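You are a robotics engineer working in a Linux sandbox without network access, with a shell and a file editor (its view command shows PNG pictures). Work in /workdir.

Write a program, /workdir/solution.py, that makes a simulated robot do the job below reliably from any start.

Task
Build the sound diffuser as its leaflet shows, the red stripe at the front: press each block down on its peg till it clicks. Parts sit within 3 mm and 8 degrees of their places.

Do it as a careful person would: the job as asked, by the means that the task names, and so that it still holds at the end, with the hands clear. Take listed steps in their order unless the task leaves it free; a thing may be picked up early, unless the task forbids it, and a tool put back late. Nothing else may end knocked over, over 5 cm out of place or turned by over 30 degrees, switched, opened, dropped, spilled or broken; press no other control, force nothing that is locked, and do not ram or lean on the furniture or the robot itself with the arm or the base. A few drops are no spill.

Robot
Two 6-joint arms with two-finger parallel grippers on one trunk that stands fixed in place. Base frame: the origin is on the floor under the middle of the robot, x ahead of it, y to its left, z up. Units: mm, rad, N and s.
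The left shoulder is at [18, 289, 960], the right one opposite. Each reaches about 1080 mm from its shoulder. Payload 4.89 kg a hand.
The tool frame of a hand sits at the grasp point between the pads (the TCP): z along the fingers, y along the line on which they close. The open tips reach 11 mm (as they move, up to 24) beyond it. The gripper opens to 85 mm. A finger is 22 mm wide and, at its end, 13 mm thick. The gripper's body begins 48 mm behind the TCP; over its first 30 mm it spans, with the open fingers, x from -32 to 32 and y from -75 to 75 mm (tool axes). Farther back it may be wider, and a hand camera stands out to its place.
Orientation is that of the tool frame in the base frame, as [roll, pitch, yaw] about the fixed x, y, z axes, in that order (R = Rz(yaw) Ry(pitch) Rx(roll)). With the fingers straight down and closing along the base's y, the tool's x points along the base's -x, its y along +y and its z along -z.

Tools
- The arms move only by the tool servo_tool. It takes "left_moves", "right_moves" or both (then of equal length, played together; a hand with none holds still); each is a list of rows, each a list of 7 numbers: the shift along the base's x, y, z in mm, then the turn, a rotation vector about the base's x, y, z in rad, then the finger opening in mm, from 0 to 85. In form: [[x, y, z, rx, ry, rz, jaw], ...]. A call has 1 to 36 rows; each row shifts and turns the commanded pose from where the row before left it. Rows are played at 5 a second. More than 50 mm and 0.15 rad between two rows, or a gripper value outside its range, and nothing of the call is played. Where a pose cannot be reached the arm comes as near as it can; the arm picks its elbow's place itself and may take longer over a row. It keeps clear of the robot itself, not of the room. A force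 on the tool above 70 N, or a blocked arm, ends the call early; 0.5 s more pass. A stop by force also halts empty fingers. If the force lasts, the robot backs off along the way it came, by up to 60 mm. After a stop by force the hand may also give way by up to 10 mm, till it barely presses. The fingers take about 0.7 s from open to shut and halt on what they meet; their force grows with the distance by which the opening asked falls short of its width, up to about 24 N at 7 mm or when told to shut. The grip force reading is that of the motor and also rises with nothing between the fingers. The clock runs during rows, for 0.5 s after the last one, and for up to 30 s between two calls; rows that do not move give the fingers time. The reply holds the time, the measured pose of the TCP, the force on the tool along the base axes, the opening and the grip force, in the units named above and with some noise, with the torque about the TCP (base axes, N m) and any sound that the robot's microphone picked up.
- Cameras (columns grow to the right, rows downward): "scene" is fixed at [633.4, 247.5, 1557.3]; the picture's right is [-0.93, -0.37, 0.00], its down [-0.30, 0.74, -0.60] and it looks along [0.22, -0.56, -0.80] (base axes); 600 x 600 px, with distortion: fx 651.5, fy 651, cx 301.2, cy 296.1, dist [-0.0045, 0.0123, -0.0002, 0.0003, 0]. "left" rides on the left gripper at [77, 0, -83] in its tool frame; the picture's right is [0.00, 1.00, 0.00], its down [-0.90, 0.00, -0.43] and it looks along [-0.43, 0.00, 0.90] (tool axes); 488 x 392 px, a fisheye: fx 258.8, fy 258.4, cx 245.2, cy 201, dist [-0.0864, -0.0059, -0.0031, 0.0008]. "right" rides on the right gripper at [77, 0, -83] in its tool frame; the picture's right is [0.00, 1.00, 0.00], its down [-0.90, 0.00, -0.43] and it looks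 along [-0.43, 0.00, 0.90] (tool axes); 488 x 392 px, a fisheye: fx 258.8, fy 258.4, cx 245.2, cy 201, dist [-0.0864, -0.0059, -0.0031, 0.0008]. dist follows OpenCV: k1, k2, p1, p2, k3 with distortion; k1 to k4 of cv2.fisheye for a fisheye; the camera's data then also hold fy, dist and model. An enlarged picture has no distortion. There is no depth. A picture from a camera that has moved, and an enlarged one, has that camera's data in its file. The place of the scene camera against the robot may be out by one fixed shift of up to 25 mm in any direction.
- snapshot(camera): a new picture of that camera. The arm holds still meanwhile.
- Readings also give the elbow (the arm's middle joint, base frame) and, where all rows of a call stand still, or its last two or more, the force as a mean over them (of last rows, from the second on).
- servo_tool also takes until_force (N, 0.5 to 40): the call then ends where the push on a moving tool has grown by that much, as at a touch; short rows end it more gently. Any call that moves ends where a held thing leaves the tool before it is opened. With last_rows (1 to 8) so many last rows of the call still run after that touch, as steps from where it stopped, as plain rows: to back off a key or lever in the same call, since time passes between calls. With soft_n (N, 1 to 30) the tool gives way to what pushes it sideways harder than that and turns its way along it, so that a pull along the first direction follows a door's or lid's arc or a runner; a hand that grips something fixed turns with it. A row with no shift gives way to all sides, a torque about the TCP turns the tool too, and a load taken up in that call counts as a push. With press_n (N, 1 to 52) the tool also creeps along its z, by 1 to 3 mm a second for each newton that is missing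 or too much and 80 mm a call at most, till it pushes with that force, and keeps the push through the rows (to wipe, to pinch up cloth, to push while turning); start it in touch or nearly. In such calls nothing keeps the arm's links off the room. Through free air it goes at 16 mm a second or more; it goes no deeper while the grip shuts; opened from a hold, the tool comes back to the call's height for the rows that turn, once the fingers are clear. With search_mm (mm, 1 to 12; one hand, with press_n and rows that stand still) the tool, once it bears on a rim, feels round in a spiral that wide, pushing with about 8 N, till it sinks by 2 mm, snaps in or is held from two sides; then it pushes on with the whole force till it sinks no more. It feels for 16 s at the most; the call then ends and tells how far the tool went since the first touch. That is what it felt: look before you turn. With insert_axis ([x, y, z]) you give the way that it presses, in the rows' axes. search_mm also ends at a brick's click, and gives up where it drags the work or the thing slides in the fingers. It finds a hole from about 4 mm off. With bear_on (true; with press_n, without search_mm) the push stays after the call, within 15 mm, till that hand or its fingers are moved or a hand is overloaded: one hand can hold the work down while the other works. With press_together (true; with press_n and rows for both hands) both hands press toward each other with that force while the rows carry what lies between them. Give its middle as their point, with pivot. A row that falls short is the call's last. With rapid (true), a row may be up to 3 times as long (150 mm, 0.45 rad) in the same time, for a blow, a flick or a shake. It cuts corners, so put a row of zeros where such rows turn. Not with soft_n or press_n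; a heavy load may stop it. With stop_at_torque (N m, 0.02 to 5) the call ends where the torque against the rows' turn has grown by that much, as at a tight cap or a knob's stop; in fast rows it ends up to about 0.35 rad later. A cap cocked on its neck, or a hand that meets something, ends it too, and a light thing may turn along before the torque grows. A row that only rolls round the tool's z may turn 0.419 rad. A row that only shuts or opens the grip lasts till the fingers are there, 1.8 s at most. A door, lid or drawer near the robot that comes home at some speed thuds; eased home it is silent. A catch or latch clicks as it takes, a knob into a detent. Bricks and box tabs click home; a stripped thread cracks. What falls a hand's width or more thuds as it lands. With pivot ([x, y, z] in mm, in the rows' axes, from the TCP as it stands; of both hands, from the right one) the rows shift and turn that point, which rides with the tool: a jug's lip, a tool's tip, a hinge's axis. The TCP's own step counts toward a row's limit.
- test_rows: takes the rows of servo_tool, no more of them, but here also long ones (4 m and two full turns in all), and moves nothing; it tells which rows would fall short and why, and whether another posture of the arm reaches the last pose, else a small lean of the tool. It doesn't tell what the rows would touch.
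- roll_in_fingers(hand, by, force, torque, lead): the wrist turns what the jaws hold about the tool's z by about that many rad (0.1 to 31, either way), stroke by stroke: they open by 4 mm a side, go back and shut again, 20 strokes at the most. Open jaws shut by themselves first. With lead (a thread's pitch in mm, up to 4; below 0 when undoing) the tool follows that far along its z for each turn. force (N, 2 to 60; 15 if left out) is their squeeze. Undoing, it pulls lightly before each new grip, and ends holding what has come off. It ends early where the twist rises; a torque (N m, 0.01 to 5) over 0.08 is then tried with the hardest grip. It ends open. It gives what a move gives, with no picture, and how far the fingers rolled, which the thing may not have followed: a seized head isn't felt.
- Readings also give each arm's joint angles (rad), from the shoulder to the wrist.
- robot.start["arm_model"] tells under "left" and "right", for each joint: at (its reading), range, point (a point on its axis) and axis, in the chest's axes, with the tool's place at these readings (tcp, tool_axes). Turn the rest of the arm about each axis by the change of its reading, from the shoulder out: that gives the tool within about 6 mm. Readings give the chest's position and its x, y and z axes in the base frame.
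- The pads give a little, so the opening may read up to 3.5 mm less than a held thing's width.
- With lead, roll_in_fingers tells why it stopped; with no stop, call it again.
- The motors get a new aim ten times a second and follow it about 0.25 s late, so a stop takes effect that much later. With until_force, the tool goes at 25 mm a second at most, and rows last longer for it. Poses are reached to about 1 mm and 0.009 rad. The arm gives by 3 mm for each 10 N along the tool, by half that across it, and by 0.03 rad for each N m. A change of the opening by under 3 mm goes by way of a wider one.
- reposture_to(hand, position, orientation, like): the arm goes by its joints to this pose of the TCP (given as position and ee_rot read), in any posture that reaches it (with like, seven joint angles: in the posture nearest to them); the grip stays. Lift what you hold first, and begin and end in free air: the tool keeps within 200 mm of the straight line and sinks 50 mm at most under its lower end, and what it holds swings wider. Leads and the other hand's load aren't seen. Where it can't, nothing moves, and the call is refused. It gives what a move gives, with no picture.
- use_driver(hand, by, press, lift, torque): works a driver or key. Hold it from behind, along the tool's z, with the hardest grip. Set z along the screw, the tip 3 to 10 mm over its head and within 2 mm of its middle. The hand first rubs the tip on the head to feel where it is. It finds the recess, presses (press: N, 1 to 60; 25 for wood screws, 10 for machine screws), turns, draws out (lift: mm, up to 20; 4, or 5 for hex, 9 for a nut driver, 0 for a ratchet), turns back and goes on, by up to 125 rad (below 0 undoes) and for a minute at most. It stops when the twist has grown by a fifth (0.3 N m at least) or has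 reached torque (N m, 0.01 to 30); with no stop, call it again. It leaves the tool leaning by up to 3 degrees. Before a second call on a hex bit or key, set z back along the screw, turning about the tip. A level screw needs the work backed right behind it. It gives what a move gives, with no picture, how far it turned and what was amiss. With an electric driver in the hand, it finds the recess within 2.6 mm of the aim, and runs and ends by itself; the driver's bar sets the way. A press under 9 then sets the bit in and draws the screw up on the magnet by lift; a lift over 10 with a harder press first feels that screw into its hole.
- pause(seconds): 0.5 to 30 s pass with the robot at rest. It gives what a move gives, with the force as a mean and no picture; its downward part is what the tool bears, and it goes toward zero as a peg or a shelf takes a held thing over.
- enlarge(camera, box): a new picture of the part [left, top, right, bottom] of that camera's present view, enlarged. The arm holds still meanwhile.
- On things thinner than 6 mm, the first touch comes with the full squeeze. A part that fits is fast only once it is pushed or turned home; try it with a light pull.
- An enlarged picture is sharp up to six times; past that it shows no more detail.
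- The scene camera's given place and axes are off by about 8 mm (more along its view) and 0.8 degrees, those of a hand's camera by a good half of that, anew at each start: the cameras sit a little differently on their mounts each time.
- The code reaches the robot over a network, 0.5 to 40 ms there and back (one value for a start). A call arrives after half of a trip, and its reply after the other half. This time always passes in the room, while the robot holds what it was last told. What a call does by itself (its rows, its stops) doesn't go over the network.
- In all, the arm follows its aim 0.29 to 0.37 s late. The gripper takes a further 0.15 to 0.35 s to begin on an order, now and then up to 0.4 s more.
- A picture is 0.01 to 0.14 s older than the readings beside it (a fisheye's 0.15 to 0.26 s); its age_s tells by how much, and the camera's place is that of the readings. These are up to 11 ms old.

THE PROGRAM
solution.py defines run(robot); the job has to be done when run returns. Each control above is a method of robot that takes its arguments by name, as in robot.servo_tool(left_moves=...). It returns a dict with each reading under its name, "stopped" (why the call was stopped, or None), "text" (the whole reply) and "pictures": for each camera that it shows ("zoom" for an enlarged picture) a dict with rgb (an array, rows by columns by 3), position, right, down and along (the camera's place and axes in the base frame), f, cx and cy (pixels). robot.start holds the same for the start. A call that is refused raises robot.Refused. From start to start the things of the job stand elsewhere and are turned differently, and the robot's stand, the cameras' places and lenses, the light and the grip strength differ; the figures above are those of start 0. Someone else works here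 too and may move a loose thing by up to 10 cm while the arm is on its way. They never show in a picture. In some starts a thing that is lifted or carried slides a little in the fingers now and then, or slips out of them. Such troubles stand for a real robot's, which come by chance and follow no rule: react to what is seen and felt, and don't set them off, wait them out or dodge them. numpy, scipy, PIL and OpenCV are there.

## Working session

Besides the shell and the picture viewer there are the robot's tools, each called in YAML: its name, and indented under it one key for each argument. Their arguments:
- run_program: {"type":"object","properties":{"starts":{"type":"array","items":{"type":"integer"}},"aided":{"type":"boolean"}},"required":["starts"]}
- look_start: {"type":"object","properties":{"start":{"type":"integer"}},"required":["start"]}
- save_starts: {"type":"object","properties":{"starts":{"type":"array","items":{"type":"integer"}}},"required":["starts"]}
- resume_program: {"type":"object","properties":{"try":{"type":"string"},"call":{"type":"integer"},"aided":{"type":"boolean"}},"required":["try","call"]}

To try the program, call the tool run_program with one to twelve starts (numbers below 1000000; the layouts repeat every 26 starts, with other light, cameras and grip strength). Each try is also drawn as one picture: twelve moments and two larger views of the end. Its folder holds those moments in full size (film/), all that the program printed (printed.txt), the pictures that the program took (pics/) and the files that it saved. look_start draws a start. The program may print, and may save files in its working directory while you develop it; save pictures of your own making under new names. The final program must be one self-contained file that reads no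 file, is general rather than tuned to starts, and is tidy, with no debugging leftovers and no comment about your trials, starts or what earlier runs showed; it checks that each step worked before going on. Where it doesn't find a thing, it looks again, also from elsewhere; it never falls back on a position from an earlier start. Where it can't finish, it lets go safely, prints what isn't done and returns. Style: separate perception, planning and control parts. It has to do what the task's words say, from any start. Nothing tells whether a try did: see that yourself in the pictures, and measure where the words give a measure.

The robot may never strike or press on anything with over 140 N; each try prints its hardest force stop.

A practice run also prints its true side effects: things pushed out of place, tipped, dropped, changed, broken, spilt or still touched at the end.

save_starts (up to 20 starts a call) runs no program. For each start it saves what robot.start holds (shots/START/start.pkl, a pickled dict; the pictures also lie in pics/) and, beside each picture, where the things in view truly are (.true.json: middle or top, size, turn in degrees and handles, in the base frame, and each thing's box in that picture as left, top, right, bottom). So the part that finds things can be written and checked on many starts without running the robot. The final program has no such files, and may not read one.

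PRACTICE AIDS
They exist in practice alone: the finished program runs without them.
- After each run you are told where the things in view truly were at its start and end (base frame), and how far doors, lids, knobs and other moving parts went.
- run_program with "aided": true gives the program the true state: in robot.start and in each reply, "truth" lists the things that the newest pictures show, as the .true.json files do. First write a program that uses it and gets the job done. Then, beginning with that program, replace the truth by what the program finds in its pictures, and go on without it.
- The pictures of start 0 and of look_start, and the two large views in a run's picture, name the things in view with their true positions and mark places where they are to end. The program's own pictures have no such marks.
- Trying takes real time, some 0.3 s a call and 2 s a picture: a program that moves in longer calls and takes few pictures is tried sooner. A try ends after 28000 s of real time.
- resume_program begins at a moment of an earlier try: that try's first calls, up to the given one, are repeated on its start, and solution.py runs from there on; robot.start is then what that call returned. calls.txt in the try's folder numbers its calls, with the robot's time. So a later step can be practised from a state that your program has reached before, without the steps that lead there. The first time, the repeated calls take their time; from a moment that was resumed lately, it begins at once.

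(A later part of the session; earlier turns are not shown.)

```bash
cd /workdir && cat tools/verify.py && sed -n 520,1080p solution.py
```

```text
"""stdin: lines 'start bx by bz turn | x y z turn ... (12 blocks: cream x3, orange x3, teal x3, brown x3)'."""
import sys, numpy as np
ROWS=[["brown","orange","teal","cream"],["teal","cream","brown","orange"],["orange","brown","cream","teal"]]  # front to back, right to left
Z=dict(cream=773,orange=786,teal=798,brown=811)
for line in sys.stdin:
    if not line.strip(): continue
    head,rest=line.split('|'); s,bx,by,bz,bt=map(float,head.split())
    v=np.array(rest.split(),float).reshape(12,4); a=np.radians(bt+90)
    R=np.array([[np.cos(a),-np.sin(a)],[np.sin(a),np.cos(a)]])
    worst=wa=0; used=set(); ok=True
    for k,(x,y,z,t) in enumerate(v):
        col=["cream","orange","teal","brown"][k//3]
        u,w=R.T@[x-bx,y-by]; r=round((u-6)/40.8)+1; c=round(w/40.8+1.5)
        ok&=0<=r<3 and 0<=c<4 and ROWS[r][c]==col and (r,c) not in used; used.add((r,c))
        worst=max(worst,np.linalg.norm([u-6-(r-1)*40.8,w-(c-1.5)*40.8,z-Z[col]])); wa=max(wa,abs((t-bt+45)%90-45))
    print(int(s),"pattern",ok,"worst %.1f mm %.0f deg"%(worst,wa),"stripe off front %.0f deg"%(bt+90))

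# A paint is a surface's redness, blueness and brightness, on log scales, against the table's.
PAINTS = {"table": (0.0, 0.0, 0.0), "shadow": (0.02, -0.02, -0.6), "cream": (-0.01, -0.1, 0.3),
          "orange": (0.35, -0.38, -0.45), "amber": (0.22, -0.22, -0.05), "teal": (-0.48, 0.17, -0.3),
          "brown": (0.16, -0.02, -0.9), "grey": (-0.05, 0.21, -0.5), "red": (1.0, 0.1, -0.75),
          "white": (-0.05, 0.2, 0.6)}
PAINT_SPREAD = np.array([0.06, 0.13, 0.55])


class Lens:
    """Maps points in a camera's frame to pixels, for a fisheye or an undistorted picture."""
    WIDEST = 1.05

    def __init__(self, picture):
        self.fisheye = picture["dist"] if picture.get("model") == "fisheye" else None
        self.focal = np.array([picture["f"], picture.get("fy", picture["f"])])
        self.size = np.array(picture["rgb"].shape[1::-1])
        # A fisheye's centre is counted from the first pixel's corner, not from its middle.
        self.centre = np.array([picture["cx"], picture["cy"]]) - (0.0 if self.fisheye is None else 0.5)

    def project(self, points):
        side, depth = points[..., :2], points[..., 2:]
        if self.fisheye is None:
            return side / np.maximum(depth, 1.0) * self.focal + self.centre
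        radius = np.hypot(side[..., :1], side[..., 1:]) + 1e-9
        angle = np.minimum(np.arctan2(radius, depth), 1.5)
        bent = angle * np.polyval([*self.fisheye[::-1], 1.0], angle ** 2)
        return side * (bent / radius) * self.focal + self.centre

    def rays(self, pixels):
        side = (pixels - self.centre) / self.focal
        if self.fisheye is not None:
            bent = np.linalg.norm(side, axis=-1, keepdims=True) + 1e-9
            angles = np.linspace(0, 1.4, 500)
            angle = np.interp(bent, angles * np.polyval([*self.fisheye[::-1], 1.0], angles ** 2), angles)
            side = side * np.tan(angle) / bent
        return unit(np.concatenate([side, np.ones_like(side[..., :1])], -1))

    def field(self):
        """A mask of the pixels that show the room."""
        pixels = np.indices(self.size[::-1])[::-1].transpose(1, 2, 0)
        inside = ((pixels > 2) & (pixels < self.size - 3)).all(-1)
        return (inside & (self.rays(pixels)[..., 2] > np.cos(self.WIDEST))).astype(np.uint8)


@dataclass
class Camera:
    """What is known of the hand camera: its pose on the tool and how the table looks in it."""
    mount: Pose
    table_paint: np.ndarray = field(default_factory=lambda: np.zeros(3))


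def lookup(image, pixels):
    """Bilinear samples of an image at any array of pixel places."""
    flat = pixels.reshape(-1, 2).astype(np.float32)
    padded = np.pad(flat, ((0, 512 - len(flat) % 512), (0, 0))).reshape(-1, 512, 2)
    found = cv2.remap(image, padded, None, cv2.INTER_LINEAR, borderMode=cv2.BORDER_REPLICATE)
    return found.reshape(-1, *image.shape[2:])[:len(flat)].reshape(pixels.shape[:-1] + image.shape[2:])


def likeness(paints, *names):
    """How likely it is that measured paints are one of the named ones."""
    known = np.array(list(PAINTS.values())) / PAINT_SPREAD
    gaps = (known ** 2).sum(1, keepdims=True) - 2 * known @ (paints.reshape(-1, 3) / PAINT_SPREAD).T
    odds = np.exp(gaps.min(0) - gaps)
    return (odds[[name in names for name in PAINTS]].sum(0) / odds.sum(0)).reshape(paints.shape[:-1])


class View:
    """A picture of the hand camera, with the tool's pose and the hand's parts to be masked out."""

    def __init__(self, picture, camera, tool, hand):
        self.lens, self.camera, self.tool = Lens(picture), camera, tool
        self.rgb = cv2.GaussianBlur(picture["rgb"].astype(np.float32), (0, 0), 0.7)
        red, green, blue = np.log(self.rgb + 8).transpose(2, 0, 1)
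        self.paint = np.dstack([red - green + (blue - green) / 3, blue - green, green])
        self.maps = {}
        self.clear = self.lens.field() * (1 - self.cover([box.carried_by(tool) for box in hand]))

    @property
    def eye(self):
        return self.tool @ self.camera.mount

    def project(self, points):
        return self.lens.project(self.eye.local(points))

    def cover(self, boxes, margin=2.5):
        """A mask of the pixels that the cuboids take up."""
        mask = np.zeros(self.rgb.shape[:2], np.uint8)
        for box in boxes:
            pixels = np.clip(self.project(Box(box.pose, box.half + margin).skin(15)), -5000, 5000)
            cv2.fillConvexPoly(mask, cv2.convexHull(pixels.astype(np.int32)), 1)
        return mask

    def sees(self, points, screens=()):
        """Which points are in the picture and hidden neither by the hand nor by the screens."""
        seen, eye = lookup(self.clear, self.project(points)) > 0, self.eye.p
        for box in screens:
            seen[seen] = ~box.hides(eye, points[seen], -0.8)
        return seen

    def paints(self, points):
        return lookup(self.paint, self.project(points)) - self.camera.table_paint

    def likeness(self, *names):
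        """The picture as a map of the likeness to the named paints."""
        if names not in self.maps:
            self.maps[names] = likeness(self.paint - self.camera.table_paint, *names).astype(np.float32)
        return self.maps[names]


CLEAR_EDGE, VIEW_SLACK = 0.15, 1.5


class Trace:
    """The edges of a thing that one view should show, and what the picture holds across them."""

    def __init__(self, view, thing, screens):
        points, directions, haze = thing.outline(view.eye.p)
        seen = view.sees(points, [*thing.solids(), *screens])
        self.view, self.points, self.haze = view, points[seen], haze[seen]
        self.pixels = view.project(self.points)
        along = view.project(self.points + directions[seen]) - self.pixels
        self.normals = unit(along[:, ::-1] * [1, -1] + 1e-9)
        slope = np.stack([((view.project(self.points + axis) - self.pixels) * self.normals).sum(1)
                          for axis in np.eye(3)], -1)
        self.scale = np.linalg.norm(slope, axis=1)
        self.across = unit(slope)

    def motion(self, frame):
        """How far each edge point moves across the line of sight for a step of the frame."""
        lever = np.cross(self.points - frame.p, self.across)
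        return np.hstack([self.across @ frame.R, lever @ frame.R])

    def contrast(self, offsets, width=0.0):
        """The change of colour across each edge point, at these offsets from it."""
        middle = self.pixels[:, None] + (self.scale[:, None] * self.normals)[:, None] * offsets[:, None]
        half = (np.maximum(1.0, self.scale * width / 2)[:, None] * self.normals)[:, None]
        near, far = lookup(self.view.rgb, middle - half), lookup(self.view.rgb, middle + half)
        level = lookup(self.view.rgb, self.pixels).mean(-1)[:, None] + 30
        change = far - near
        change += 1.5 * (change - change.mean(-1, keepdims=True))
        return np.linalg.norm(change, axis=-1) / level

    def misses(self, window):
        """The offset of the best edge near each point, and how much it is to be trusted."""
        offsets = np.linspace(-window, window, 41)
        contrast = self.contrast(offsets)
        peaks = np.zeros_like(contrast, bool)
        peaks[:, 1:-1] = (contrast[:, 1:-1] >= contrast[:, :-2]) & (contrast[:, 1:-1] > contrast[:, 2:])
        merit = peaks * contrast * (1 - 0.5 * (offsets / window) ** 2)
        return offsets[merit.argmax(1)], np.clip(merit.max(1) / CLEAR_EDGE, 0, 1) ** 2


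def grid_of(*ranges):
    """All combinations of steps, from a (reach, spacing) pair or 0 for each of six freedoms."""
    ticks = [np.linspace(-r[0], r[0], 2 * round(r[0] / r[1]) + 1) if r else [0.0] for r in ranges]
    return np.stack(np.meshgrid(*ticks), -1).reshape(-1, 6)


def stepped(thing, axes, step):
    """The thing, shifted by step[:3] and turned about its origin by step[3:], both in these axes."""
    return thing.posed(Pose(thing.pose.p + axes @ step[:3], turn(axes @ step[3:]) @ thing.pose.R))


def search(thing, views, screens, steps, grain, axes=np.eye(3)):
    """The thing, moved by the step that lays its edges best on those in the views."""
    total = np.zeros(len(steps))
    for view in views:
        trace = Trace(view, thing, screens)
        if len(trace.points):
            index = np.rint(trace.motion(Pose(thing.pose.p, axes)) @ steps.T * (2 / grain)).astype(int)
            reach = np.abs(index).max()
            contrast = trace.contrast(np.arange(-reach, reach + 1) * grain / 2, grain)
            total += np.take_along_axis(contrast / (contrast + 2 * CLEAR_EDGE), index + reach, 1).sum(0)
    return stepped(thing, axes, steps[total.argmax()]) if total.any() else thing


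def refine(thing, views, screens, spread, mount_spread=np.zeros(6), windows=(2.5, 1.8, 1.5, 1.5), axes=np.eye(3)):
    """Fits the thing's pose, and the camera's mount if that is left free, to the edges.

    The spreads say how far each of the six freedoms is expected to be off.
    """
    spread, camera = np.concatenate([spread, mount_spread]), views[0].camera
    moved = np.zeros(12)
    for window in windows:
        rows, misses, trusts, noises = [], [], [], []
        for view in views:
            trace = Trace(view, thing, screens)
            miss, trust = trace.misses(window)
            rows.append(np.hstack([trace.motion(Pose(thing.pose.p, axes)), -trace.motion(view.eye)]) * spread)
            misses.append(miss)
            trusts.append(trust)
            noises.append(np.hypot(0.35 / trace.scale, 0.1 * window) + trace.haze)
        rows, misses, trusts, noises = map(np.concatenate, (rows, misses, trusts, noises))
        step = np.zeros(12)
        for _ in range(6):
            weights = trusts / (noises ** 2 + (misses - rows @ step) ** 2) / 6
            weighted = rows.T * weights
            step = np.linalg.solve(weighted @ rows + np.eye(12), weighted @ misses - moved)
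        moved += step
        thing = stepped(thing, axes, step[:6] * spread[:6])
        camera.mount = camera.mount.nudged(step[6:] * spread[6:])
    return thing


def paint_share(thing, views, screens):
    """The share of the thing's visible surface that shows its paint."""
    screens, likes = [*thing.solids(), *screens], [np.zeros(0)]
    for names, points in thing.patches():
        likes += [likeness(view.paints(points[view.sees(points, screens)]), *names) for view in views]
    likes = np.concatenate(likes)
    return likes.sum() / max(len(likes), 1)


@dataclass
class Match:
    """How well views bear out a thing: the shares of edges and paint found, and the edge points in sight."""
    edges: float
    paint: float
    sight: int

    @property
    def merit(self):
        return self.edges * self.paint

    @property
    def plausible(self):
        return self.edges > 0.55 and self.paint > 0.4

    @property
    def sure(self):
        return self.edges > 0.66 and self.paint > 0.55 and self.sight > 40

    @property
    def clear(self):
        return self.sure and self.edges > 0.8

    @property
    def refuted(self):
        return self.edges < 0.5 and self.sight > 40

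    @classmethod
    def of(cls, thing, views, screens):
        hits = []
        for view in views:
            trace = Trace(view, thing, screens)
            miss, trust = trace.misses(2.5)
            # A view as a whole may be out by about a millimetre.
            weighted = trace.across.T * trust * (np.abs(miss) < VIEW_SLACK)
            miss -= trace.across @ np.linalg.solve(weighted @ trace.across + 3 * np.eye(3), weighted @ miss)
            hits += list(np.sqrt(trust) * (np.abs(miss) < 0.5 + 0.7 / trace.scale + trace.haze / 2))
        return cls(sum(hits) / max(len(hits), 1), paint_share(thing, views, screens), len(hits))


CELL = 3.0
WORK_AREA = np.stack(np.meshgrid(np.arange(480, 1200, CELL), np.arange(-750, 300, CELL), indexing="ij"), -1)
ON_TABLE = np.array([4.0, 4.0, 0.0, 0.0, 0.0, 0.08])
ANYHOW = np.array([4.0, 4.0, 4.0, 0.15, 0.15, 0.15])
BETWEEN_PADS = np.array([3.0, 1.0, 3.0, 0.01, 0.03, 0.01])


def at_height(places, height):
    return np.concatenate([places, np.full_like(places[..., :1], height)], -1)


def paint_map(views, height, names):
    """For each cell of a level plane, the share of the views that show one of the paints there."""
    points = at_height(WORK_AREA, height)
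    seen = np.array([view.sees(points) for view in views])
    shown = np.array([lookup(view.likeness(*names), view.project(points)) for view in views])
    return (shown * seen).sum(0) / np.maximum(seen.sum(0), 1)


def cream_map(views, height, screens):
    """Cream has the table's own tint, so it is mapped by how much brighter it is than the table round about."""
    points, lights, seen = at_height(WORK_AREA, height), [], []
    for view in views:
        seen.append(view.sees(points))
        bare = lookup(view.likeness(*SHADES["cream"]) * (1 - view.cover(screens)), view.project(points)) * seen[-1]
        light = view.paints(points)[..., 2]
        level, weight = (cv2.GaussianBlur(image, (0, 0), 45 / CELL) for image in (light * bare, bare))
        lights.append((light - level / (weight + 1e-3)).clip(-0.4, 0.9) * seen[-1])
    return 2 * paint_map(views, height, SHADES["cream"]) * np.sum(lights, 0) / np.maximum(np.sum(seen, 0), 1)


def rectangles(image, size, yaws, floor, most):
    """Places and turns at which a rectangle of this size stands out best from its rim in a map."""
    cells = int(np.hypot(*size) / 2 / CELL) + 4
    offsets = (np.indices((2 * cells + 1,) * 2).transpose(1, 2, 0) - cells) * CELL
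    fits = []
    for yaw in yaws:
        excess = (np.abs(offsets @ turn_z(yaw)[:2, :2]) - np.asarray(size) / 2).max(-1)
        inner, rim = excess < -1, (excess > 1) & (excess < 9)
        fits.append(cv2.filter2D(image.astype(np.float32), -1, inner / inner.sum() - rim / rim.sum()))
    best, turns, found = np.max(fits, 0), yaws[np.argmax(fits, 0)], []
    while best.max() > floor and len(found) < most:
        cell = np.unravel_index(best.argmax(), best.shape)
        found.append((WORK_AREA[cell], turns[cell]))
        best[np.linalg.norm(WORK_AREA - WORK_AREA[cell], axis=-1) < 30] = floor
    return found


def table_paint(views):
    """The table's paint, which fills most of the middle of the survey's pictures."""
    return np.median(np.vstack([view.paint[40:200:4, 120:370:4].reshape(-1, 3) for view in views]), 0)


def find_table(views):
    """The table's height, from the level on which the views agree about the red stripe."""
    def agreement(table):
        points = at_height(WORK_AREA[::2, ::2], table + PLATE[2])
        red = np.array([lookup(view.likeness("red"), view.project(points)) for view in views])
        return (red.sum(0) ** 2).sum() / (red ** 2).sum().clip(1)

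    rough = max(np.arange(640.0, 850.0, 12.0), key=agreement)
    return max(rough + np.arange(-8.0, 9.0, 2.0), key=agreement)


def track(thing, views, screens, reach=8.0, reach_angle=0.1):
    """Fits a thing that rests within reach of where it was, and tells how well it matches."""
    grain = max(reach / 7, 1.0)
    steps = grid_of((reach, grain), (reach, grain), 0, 0, 0, (reach_angle, reach_angle / 5))
    thing = refine(search(thing, views, screens, steps, grain), views, screens, ON_TABLE)
    return thing, Match.of(thing, views, screens)


def best_of(guesses, views, screens, reach=14.0, reach_angle=0.08):
    """The guess that the views bear out best, fitted, or None."""
    guesses.sort(key=lambda guess: -paint_share(guess, views, screens))
    tries = [track(guess, views, screens, reach, reach_angle) for guess in guesses[:2]]
    thing, match = max(tries, key=lambda fit: fit[1].merit, default=(None, None))
    return thing if thing and match.paint > 0.5 and match.edges > 0.4 else None


def red_bands(views, height, length, width):
    """Frames on the red bands of this size that lie at this height, each both ways round."""
    bands = rectangles(paint_map(views, height, ("red",)), (length, width), np.arange(0, np.pi, 0.04), 0.08, 6)
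    return [flat_pose(*place, height, yaw + side) for place, yaw in bands for side in (0, np.pi)]


def find_board(views, table, built, screens=()):
    bands = red_bands(views, table + PLATE[2], STRIPE_LENGTH, STRIPE_WIDTH)
    return best_of([Board(band @ flat_pose(0, -STRIPE_Y, 0, 0), built) for band in bands], views, screens)


def relocate_board(scene, views):
    """The scene's board as the views show it, where it was or elsewhere; or None."""
    screens = scene.fixtures + scene.loose
    board, match = track(scene.board, views, screens)
    return board if match.sure else find_board(views, scene.board.table, scene.board.built, scene.fixtures)


def find_leaflet(views, table, screens):
    stripe = Leaflet(flat_pose(0, 0, 0, 0)).drawn([0, STRIPE_Y, 0])
    bands = red_bands(views, table + stripe[2], STRIPE_LENGTH * PANEL_SCALE, STRIPE_WIDTH * PANEL_SCALE)
    return best_of([Leaflet(band @ flat_pose(*-stripe, 0)) for band in bands], views, screens)


def find_feeder(views, table, screens):
    tops = rectangles(paint_map(views, table + FEEDER[2], ("grey", "white")), FEEDER[:2],
                      np.arange(9) * np.pi / 18, 0.15, 4)
    guesses = [Feeder(flat_pose(*place, table + FEEDER[2] / 2, yaw), FEEDER / 2) for place, yaw in tops]
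    return best_of(guesses, views, screens, 24.0, 0.2)


def read_pattern(leaflet, views, screens):
    """The colour that the leaflet gives each peg, or None if the views leave any doubt."""
    shown = []
    for peg in PEGS:
        points = leaflet.drawn([Board.peg_place(peg) + (x, y, 0) for x in (-9, 0, 9) for y in (-9, 0, 9)])
        samples = np.vstack([view.paints(points[view.sees(points, screens)]) for view in views])
        if len(samples) < 6:
            return None
        shown.append(np.median(samples, 0))
    colours = list(BLOCK_HEIGHT)
    shown, known = np.array(shown), np.array([PAINTS[colour] for colour in colours])
    gaps = ((shown - shown.mean(0))[:, None] - (known - known.mean(0))) / PAINT_SPREAD
    read = [colours[index] for index in np.linalg.norm(gaps, axis=-1).argmin(1)]
    even = all(read.count(colour) * len(colours) == len(PEGS) for colour in colours)
    return dict(zip(PEGS, read)) if even else None


def calibrate(board, views, survey):
    """Fits the camera's mount and the board's pose together to close views and the survey's."""
    spread = np.array([8.0, 8.0, 8.0, 0.0, 0.0, 0.05, 5.0, 5.0, 5.0, 0.008, 0.008, 0.008])
    steps = grid_of((21, 3), (21, 3), (24, 6), 0, 0, (0.05, 0.025))
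    sightings = []
    for view in views:
        alone = search(board, [view], [], steps, 3.0)
        alone = refine(alone, [view], [], np.array([4, 4, 6, 0.01, 0.01, 0.03]), windows=(5, 4, 3, 2))
        sightings.append(view.project(alone.plate().corners()))
    camera, mount = views[0].camera, views[0].camera.mount

    def adopt(step):
        camera.mount = mount.nudged(step[6:] * spread[6:])
        return board.posed(board.pose.nudged(step[:6] * spread[:6]))

    def misses(step):
        corners = adopt(step).plate().corners()
        return np.concatenate([step] + [(view.project(corners) - seen).ravel() / 2
                                        for view, seen in zip(views, sightings)])

    rough = adopt(least_squares(misses, np.zeros(12), loss="soft_l1").x)
    return refine(rough, views + survey, [], spread[:6], spread[6:], windows=(4, 3, 3, 2.2, 2.2, 1.8, 1.5, 1.5))


def resting_guesses(views, colour, scene):
    """Blocks of a colour, standing or lying, wherever the views hint at one."""
    table = scene.board.table
    for tilt in (0.0, np.pi / 2):
        model = Block.at(colour).resting(UP * table, 0.0, tilt)
        size = 2 * np.abs(model.pose.R[:2]) @ model.half
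        image = (cream_map(views, model.top, scene.solids()) if colour == "cream"
                 else paint_map(views, model.top, SHADES[colour]))
        for place, yaw in rectangles(image, size, np.arange(18 if tilt else 9) * np.pi / 18, 0.12, 12):
            yield model.resting(np.append(place, table), yaw, tilt)


def add_resting_blocks(scene, views):
    """Adds to the scene the blocks on the table that the views show clearly; gives the doubtful ones."""
    doubtful = []
    for colour in reversed(scene.lacking()):
        for guess in resting_guesses(views, colour, scene):
            if guess.overlaps(scene.solids(), 8.0) or paint_share(guess, views, scene.solids()) < 0.35:
                continue
            block, match = track(guess, views, scene.solids(), 10.0, 0.25)
            if match.clear and scene.has_room_for(block):
                scene.loose.append(block)
            elif match.edges > 0.45:
                doubtful.append(block)
            if not scene.lacks(colour):
                break
    return doubtful


def confirm_blocks(scene, views):
    """Keeps in the scene only those loose blocks that the views show where they were."""
    fits = [track(block, views, scene.without(block).solids(), 5.0, 0.1) for block in scene.loose]
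    scene.loose = [block for block, match in fits if match.clear]


def socket_sign(block, views, screens):
    """Above zero if the block's socket end shows a dark middle, below if it is plain, zero if out of sight."""
    face = np.array(list(itertools.product(np.linspace(-15, 15, 11), np.linspace(-15, 15, 11), [-block.half[2]])))
    inner, rim = np.abs(face[:, :2]).max(1) < 7, np.abs(face[:, :2]).max(1) > 10
    points, outward, depths, weights = block.pose.apply(face), -block.pose.R[:, 2], [], []
    for view in views:
        seen, light = view.sees(points, [block, *screens]), view.paints(points)[:, 2]
        facing = unit(view.eye.p - points.mean(0)) @ outward
        if facing > 0.25 and seen[inner].all() and seen[rim].mean() > 0.6:
            depths.append(np.percentile(light[rim & seen], 20) - np.percentile(light[inner], 15))
            weights.append(facing * np.ptp(view.project(points), axis=0).prod())
    return np.average(depths, weights=weights) - 0.06 - 0.1 * max(outward[2], 0.0) if depths else 0.0


def oriented(block, views, screens):
    """The block, end for end if the views show that its socket is at the other end."""
    return max((block, block.flipped()), key=lambda end: socket_sign(end, views, screens))


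def stray_signs(view, colour, scene):
    """For each pixel, how much it speaks for or against a block that the scene does not have."""
    alike = [block for block in scene.blocks() if block.colour == colour]
    if colour == "cream":
        telling = view.cover(scene.solids(), -1.0) * (1 - view.cover(alike + scene.board.free_pegs()))
    else:
        telling = 1 - view.cover(alike + scene.fixtures)
    like = view.likeness(*SHADES[colour])
    signs = like * (0.15 + 0.85 * telling) - (1 - like) * (1 - 0.7 * view.cover(scene.blocks()))
    return (signs * view.clear).astype(np.float32)


def stray_volume(points, views, colour, scene):
    """The views' signs of a stray block, added up at points in the room."""
    total = sum(lookup(stray_signs(view, colour, scene), view.project(points)) for view in views)
    for box in scene.solids():
        total[box.distance(points) < -1] = -len(views)
    return np.where(points[..., 2] < scene.board.table, -len(views), total)


def stray_places(views, colour, scene):
    """The likeliest places of a block that lies on or against something."""
    heights = scene.board.table + np.arange(3.0, 150.0, 2 * CELL)
    points = np.stack([at_height(WORK_AREA[::2, ::2], height) for height in heights], 2)
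    total = stray_volume(points, views, colour, scene).clip(0)
    total = uniform_filter(total, 5) - uniform_filter(total, (15, 15, 5))
    places = []
    while len(places) < 3 and total.max() > 0.04 * len(views):
        places.append(points[np.unravel_index(total.argmax(), total.shape)])
        total[np.linalg.norm(points - places[-1], axis=-1) < 70] = -np.inf
    return places


def fit_stray(place, views, colour, scene):
    """The best fit of a block in any attitude near a place, with its match."""
    ticks = np.arange(-96.0, 97.0, CELL)
    total = stray_volume(place + np.stack(np.meshgrid(ticks, ticks, ticks, indexing="ij"), -1), views, colour, scene)
    model, random, fits = Block.at(colour), np.random.default_rng(0), []
    body = np.vstack([model.skin(10) * 0.92, model.skin(20) * 0.5])

    def filling(shifts, turns):
        cells = (body @ turns.as_matrix().transpose(0, 2, 1) + shifts[:, None] - ticks[0]) / CELL
        return total[tuple(np.rint(cells).astype(int).clip(0, len(ticks) - 1).T)].sum(0)

    for _ in range(10):
        shifts, turns = random.normal(0, 12, (300, 3)), Rotation.from_quat(random.normal(size=(300, 4)))
        for spread in np.geomspace(8.0, 1.0, 8):
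            best = filling(shifts, turns).argmax()
            shifts = shifts[best] + random.normal(0, spread, (300, 3))
            turns = Rotation.from_rotvec(random.normal(0, spread / 30, (300, 3))) * turns[best]
        best = filling(shifts, turns).argmax()
        fits.append(settle(model.posed(Pose(place + shifts[best], turns[best].as_matrix())), views, scene.solids()))
    return max(fits, key=lambda fit: fit[1].merit)


def settle(block, views, screens):
    """Fits a block that may be off in all six freedoms, and tells how well it matches."""
    for window in (6.0, 4.0, 2.5):
        block = refine(block, views, screens, ANYHOW, windows=(window, window, 0.6 * window))
    return block, Match.of(block, views, screens)


def suspects(doubtful, views, colour, scene):
    """Blocks that may be the missing ones of a colour, the likeliest first and none inside another."""
    fits = [track(block, views, scene.solids(), 10.0, 0.2) for block in doubtful if block.colour == colour]
    fits += [fit_stray(place, views, colour, scene) for place in stray_places(views, colour, scene)]
    found = []
    for block, match in sorted(fits, key=lambda fit: -fit[1].merit):
        if match.plausible and match.sight > 60 and not block.overlaps(found + scene.solids(), 7.0):
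            found.append(block)
    return found


def fit_closely(block, views, scene):
    """The best fit of a suspected block to close views: at rest on the table if it can be, else anyhow."""
    place, lying = np.append(block.pose.p[:2], scene.board.table), abs(block.pose.R[2, 2]) < 0.7
    level = block.pose.R[:, 2 if lying else np.argmin(np.abs(block.pose.R[2, :2]))]
    resting = block.resting(place, np.arctan2(level[1], level[0]), np.pi / 2 if lying else 0.0)
    fits = [track(resting, views, scene.solids(), 10.0, 0.2)]
    if fits[0][1].edges < 0.85:
        fits += [settle(block, views, scene.solids()), fit_stray(block.pose.p, views, block.colour, scene)]
    return max(fits, key=lambda fit: fit[1].merit + 0.04 * (fit is fits[0]))


def track_held(block, view, screens):
    """Fits the block in the hand, which may have slid or turned between the pads."""
    screens = screens + [Box(view.tool @ box.pose, box.half + 2.3) for box in finger_boxes(BLOCK_WIDTH)]
    best = None
    for reach, swing in ((1, 0.0), (12, 0.0), (12, 0.3)):
        steps = grid_of((reach, 1), (1, 1), (reach, 1), 0, swing and (swing, 0.025), 0)
        fit = search(block, [view], screens, steps, 1.0, block.pose.R)
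        for _ in range(2):
            fit = refine(fit, [view], screens, BETWEEN_PADS, windows=(2, 1.5, 1, 0.7), axes=block.pose.R)
        match = Match.of(fit, [view], screens)
        if best is None or match.edges > best[1].edges + 0.05:
            best = fit, match
    return best


# ======================================================================================
```

```bash
cd /workdir && cp solution.py exp/sol_033.py && rm -rf exp/src_033 && cp -r src exp/src_033 && python3 tools/verify.py <<'EOF'
1016 735 -365 756 -89|699 -304 773 1 782 -344 773 -89 742 -385 773 -88 740 -304 786 -89 701 -386 786 -89 783 -425 786 91 700 -345 798 -179 781 -303 798 91 742 -426 798 -89 782 -384 811 -89 702 -427 811 -89 741 -344 811 -89
1014 814 -241 756 -90|819 -262 773 -90 861 -221 773 -90 779 -180 773 -90 860 -303 786 179 779 -261 786 180 820 -180 786 -90 861 -180 798 -90 819 -302 798 -90 779 -220 798 0 820 -221 811 -91 778 -302 811 -90 860 -262 811 180
1024 867 -236 756 -89|874 -256 773 -89 831 -176 773 -89 914 -215 773 -88 833 -257 786 -89 915 -296 786 -89 872 -175 786 -179 832 -217 798 1 875 -297 798 -89 913 -174 798 -89 873 -216 811 -89 914 -256 811 -89 834 -298 811 -179
1025 760 -188 756 -92|765 -208 773 -91 807 -168 773 -91 727 -125 773 178 805 -250 786 -92 768 -127 786 -91 724 -207 786 -92 808 -128 798 -2 764 -249 798 -92 726 -166 798 179 806 -209 811 -91 766 -167 811 -92 723 -248 811 -92
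1026 912 -350 756 -91|878 -289 773 180 917 -371 773 -1 959 -331 773 -91 918 -289 786 -91 877 -370 786 -91 958 -412 786 -90 877 -330 798 179 959 -290 798 -91 917 -412 798 0 958 -371 811 -91 918 -330 811 179 876 -411 811 -90
1027 822 -256 756 -89|828 -276 773 -180 786 -195 773 -89 868 -234 773 -89 870 -316 786 -89 788 -277 786 -179 827 -194 786 1 868 -193 798 -88 829 -317 798 -179 787 -236 798 1 828 -235 811 1 788 -317 811 -89 869 -275 811 -89
1028 832 -310 756 -91|879 -290 773 -90 837 -331 773 -90 797 -249 773 -90 838 -249 786 -91 797 -330 786 -91 878 -372 786 89 797 -290 798 0 837 -372 798 -90 879 -250 798 -90 796 -371 811 -1 878 -331 811 -1 838 -290 811 -90
1029 743 -218 756 -90|790 -198 773 -90 749 -238 773 90 709 -157 773 -180 790 -279 786 -90 708 -238 786 -90 749 -157 786 -90 709 -198 798 0 749 -279 798 -90 790 -157 798 -90 790 -239 811 -90 749 -198 811 90 708 -279 811 90
1030 832 -198 756 -90|838 -218 773 0 797 -137 773 90 878 -177 773 -90 879 -259 786 -89 838 -136 786 -180 797 -218 786 -90 878 -136 798 -90 838 -259 798 -90 797 -177 798 90 879 -218 811 -89 838 -177 811 -90 797 -259 811 0
1031 761 -299 756 -91|767 -320 773 -91 728 -237 773 -92 809 -280 773 -91 807 -362 786 178 726 -319 786 -92 769 -238 786 88 727 -278 798 -2 766 -361 798 -92 810 -239 798 -91 768 -279 811 -92 725 -360 811 -91 808 -321 811 179
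1032 760 -195 756 -89|766 -215 773 -89 807 -174 773 -89 724 -134 773 -89 808 -255 786 -89 765 -134 786 -89 725 -216 786 -179 767 -256 798 -89 806 -133 798 -89 725 -175 798 -89 807 -215 811 -89 766 -174 811 -89 726 -256 811 -89
1033 743 -223 756 -88|750 -243 773 -178 706 -163 773 3 789 -201 773 2 709 -245 786 -88 792 -283 786 -88 747 -162 786 -88 708 -204 798 2 751 -284 798 -88 788 -160 798 -88 710 -285 811 -88 748 -202 811 -88 791 -242 811 -88
1034 710 -303 756 -91|757 -283 773 180 716 -324 773 -1 676 -242 773 -91 675 -323 786 -91 717 -242 786 -1 756 -365 786 -1 675 -282 798 179 758 -243 798 -90 715 -364 798 -91 756 -324 811 0 674 -364 811 -91 716 -283 811 -91
1035 847 -367 756 -88|811 -306 773 -88 893 -345 773 -89 854 -387 773 91 852 -305 786 -88 813 -388 786 -88 896 -427 786 -89 812 -347 798 1 855 -428 798 -88 892 -304 798 -88 894 -386 811 -89 814 -429 811 -88 853 -346 811 -89
EOF
```

```text
1016 pattern True worst 0.8 mm 1 deg stripe off front 1 deg
1014 pattern True worst 1.2 mm 1 deg stripe off front 0 deg
1024 pattern True worst 0.9 mm 1 deg stripe off front 1 deg
1025 pattern True worst 1.3 mm 1 deg stripe off front -2 deg
1026 pattern True worst 1.2 mm 1 deg stripe off front -1 deg
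1027 pattern True worst 1.0 mm 1 deg stripe off front 1 deg
1028 pattern True worst 1.5 mm 1 deg stripe off front -1 deg
1029 pattern True worst 0.9 mm 0 deg stripe off front 0 deg
1030 pattern True worst 1.1 mm 1 deg stripe off front 0 deg
1031 pattern True worst 1.2 mm 1 deg stripe off front -1 deg
1032 pattern True worst 0.8 mm 0 deg stripe off front 1 deg
1033 pattern True worst 0.6 mm 1 deg stripe off front 2 deg
1034 pattern True worst 0.8 mm 1 deg stripe off front -1 deg
1035 pattern True worst 1.4 mm 1 deg stripe off front 2 deg
```

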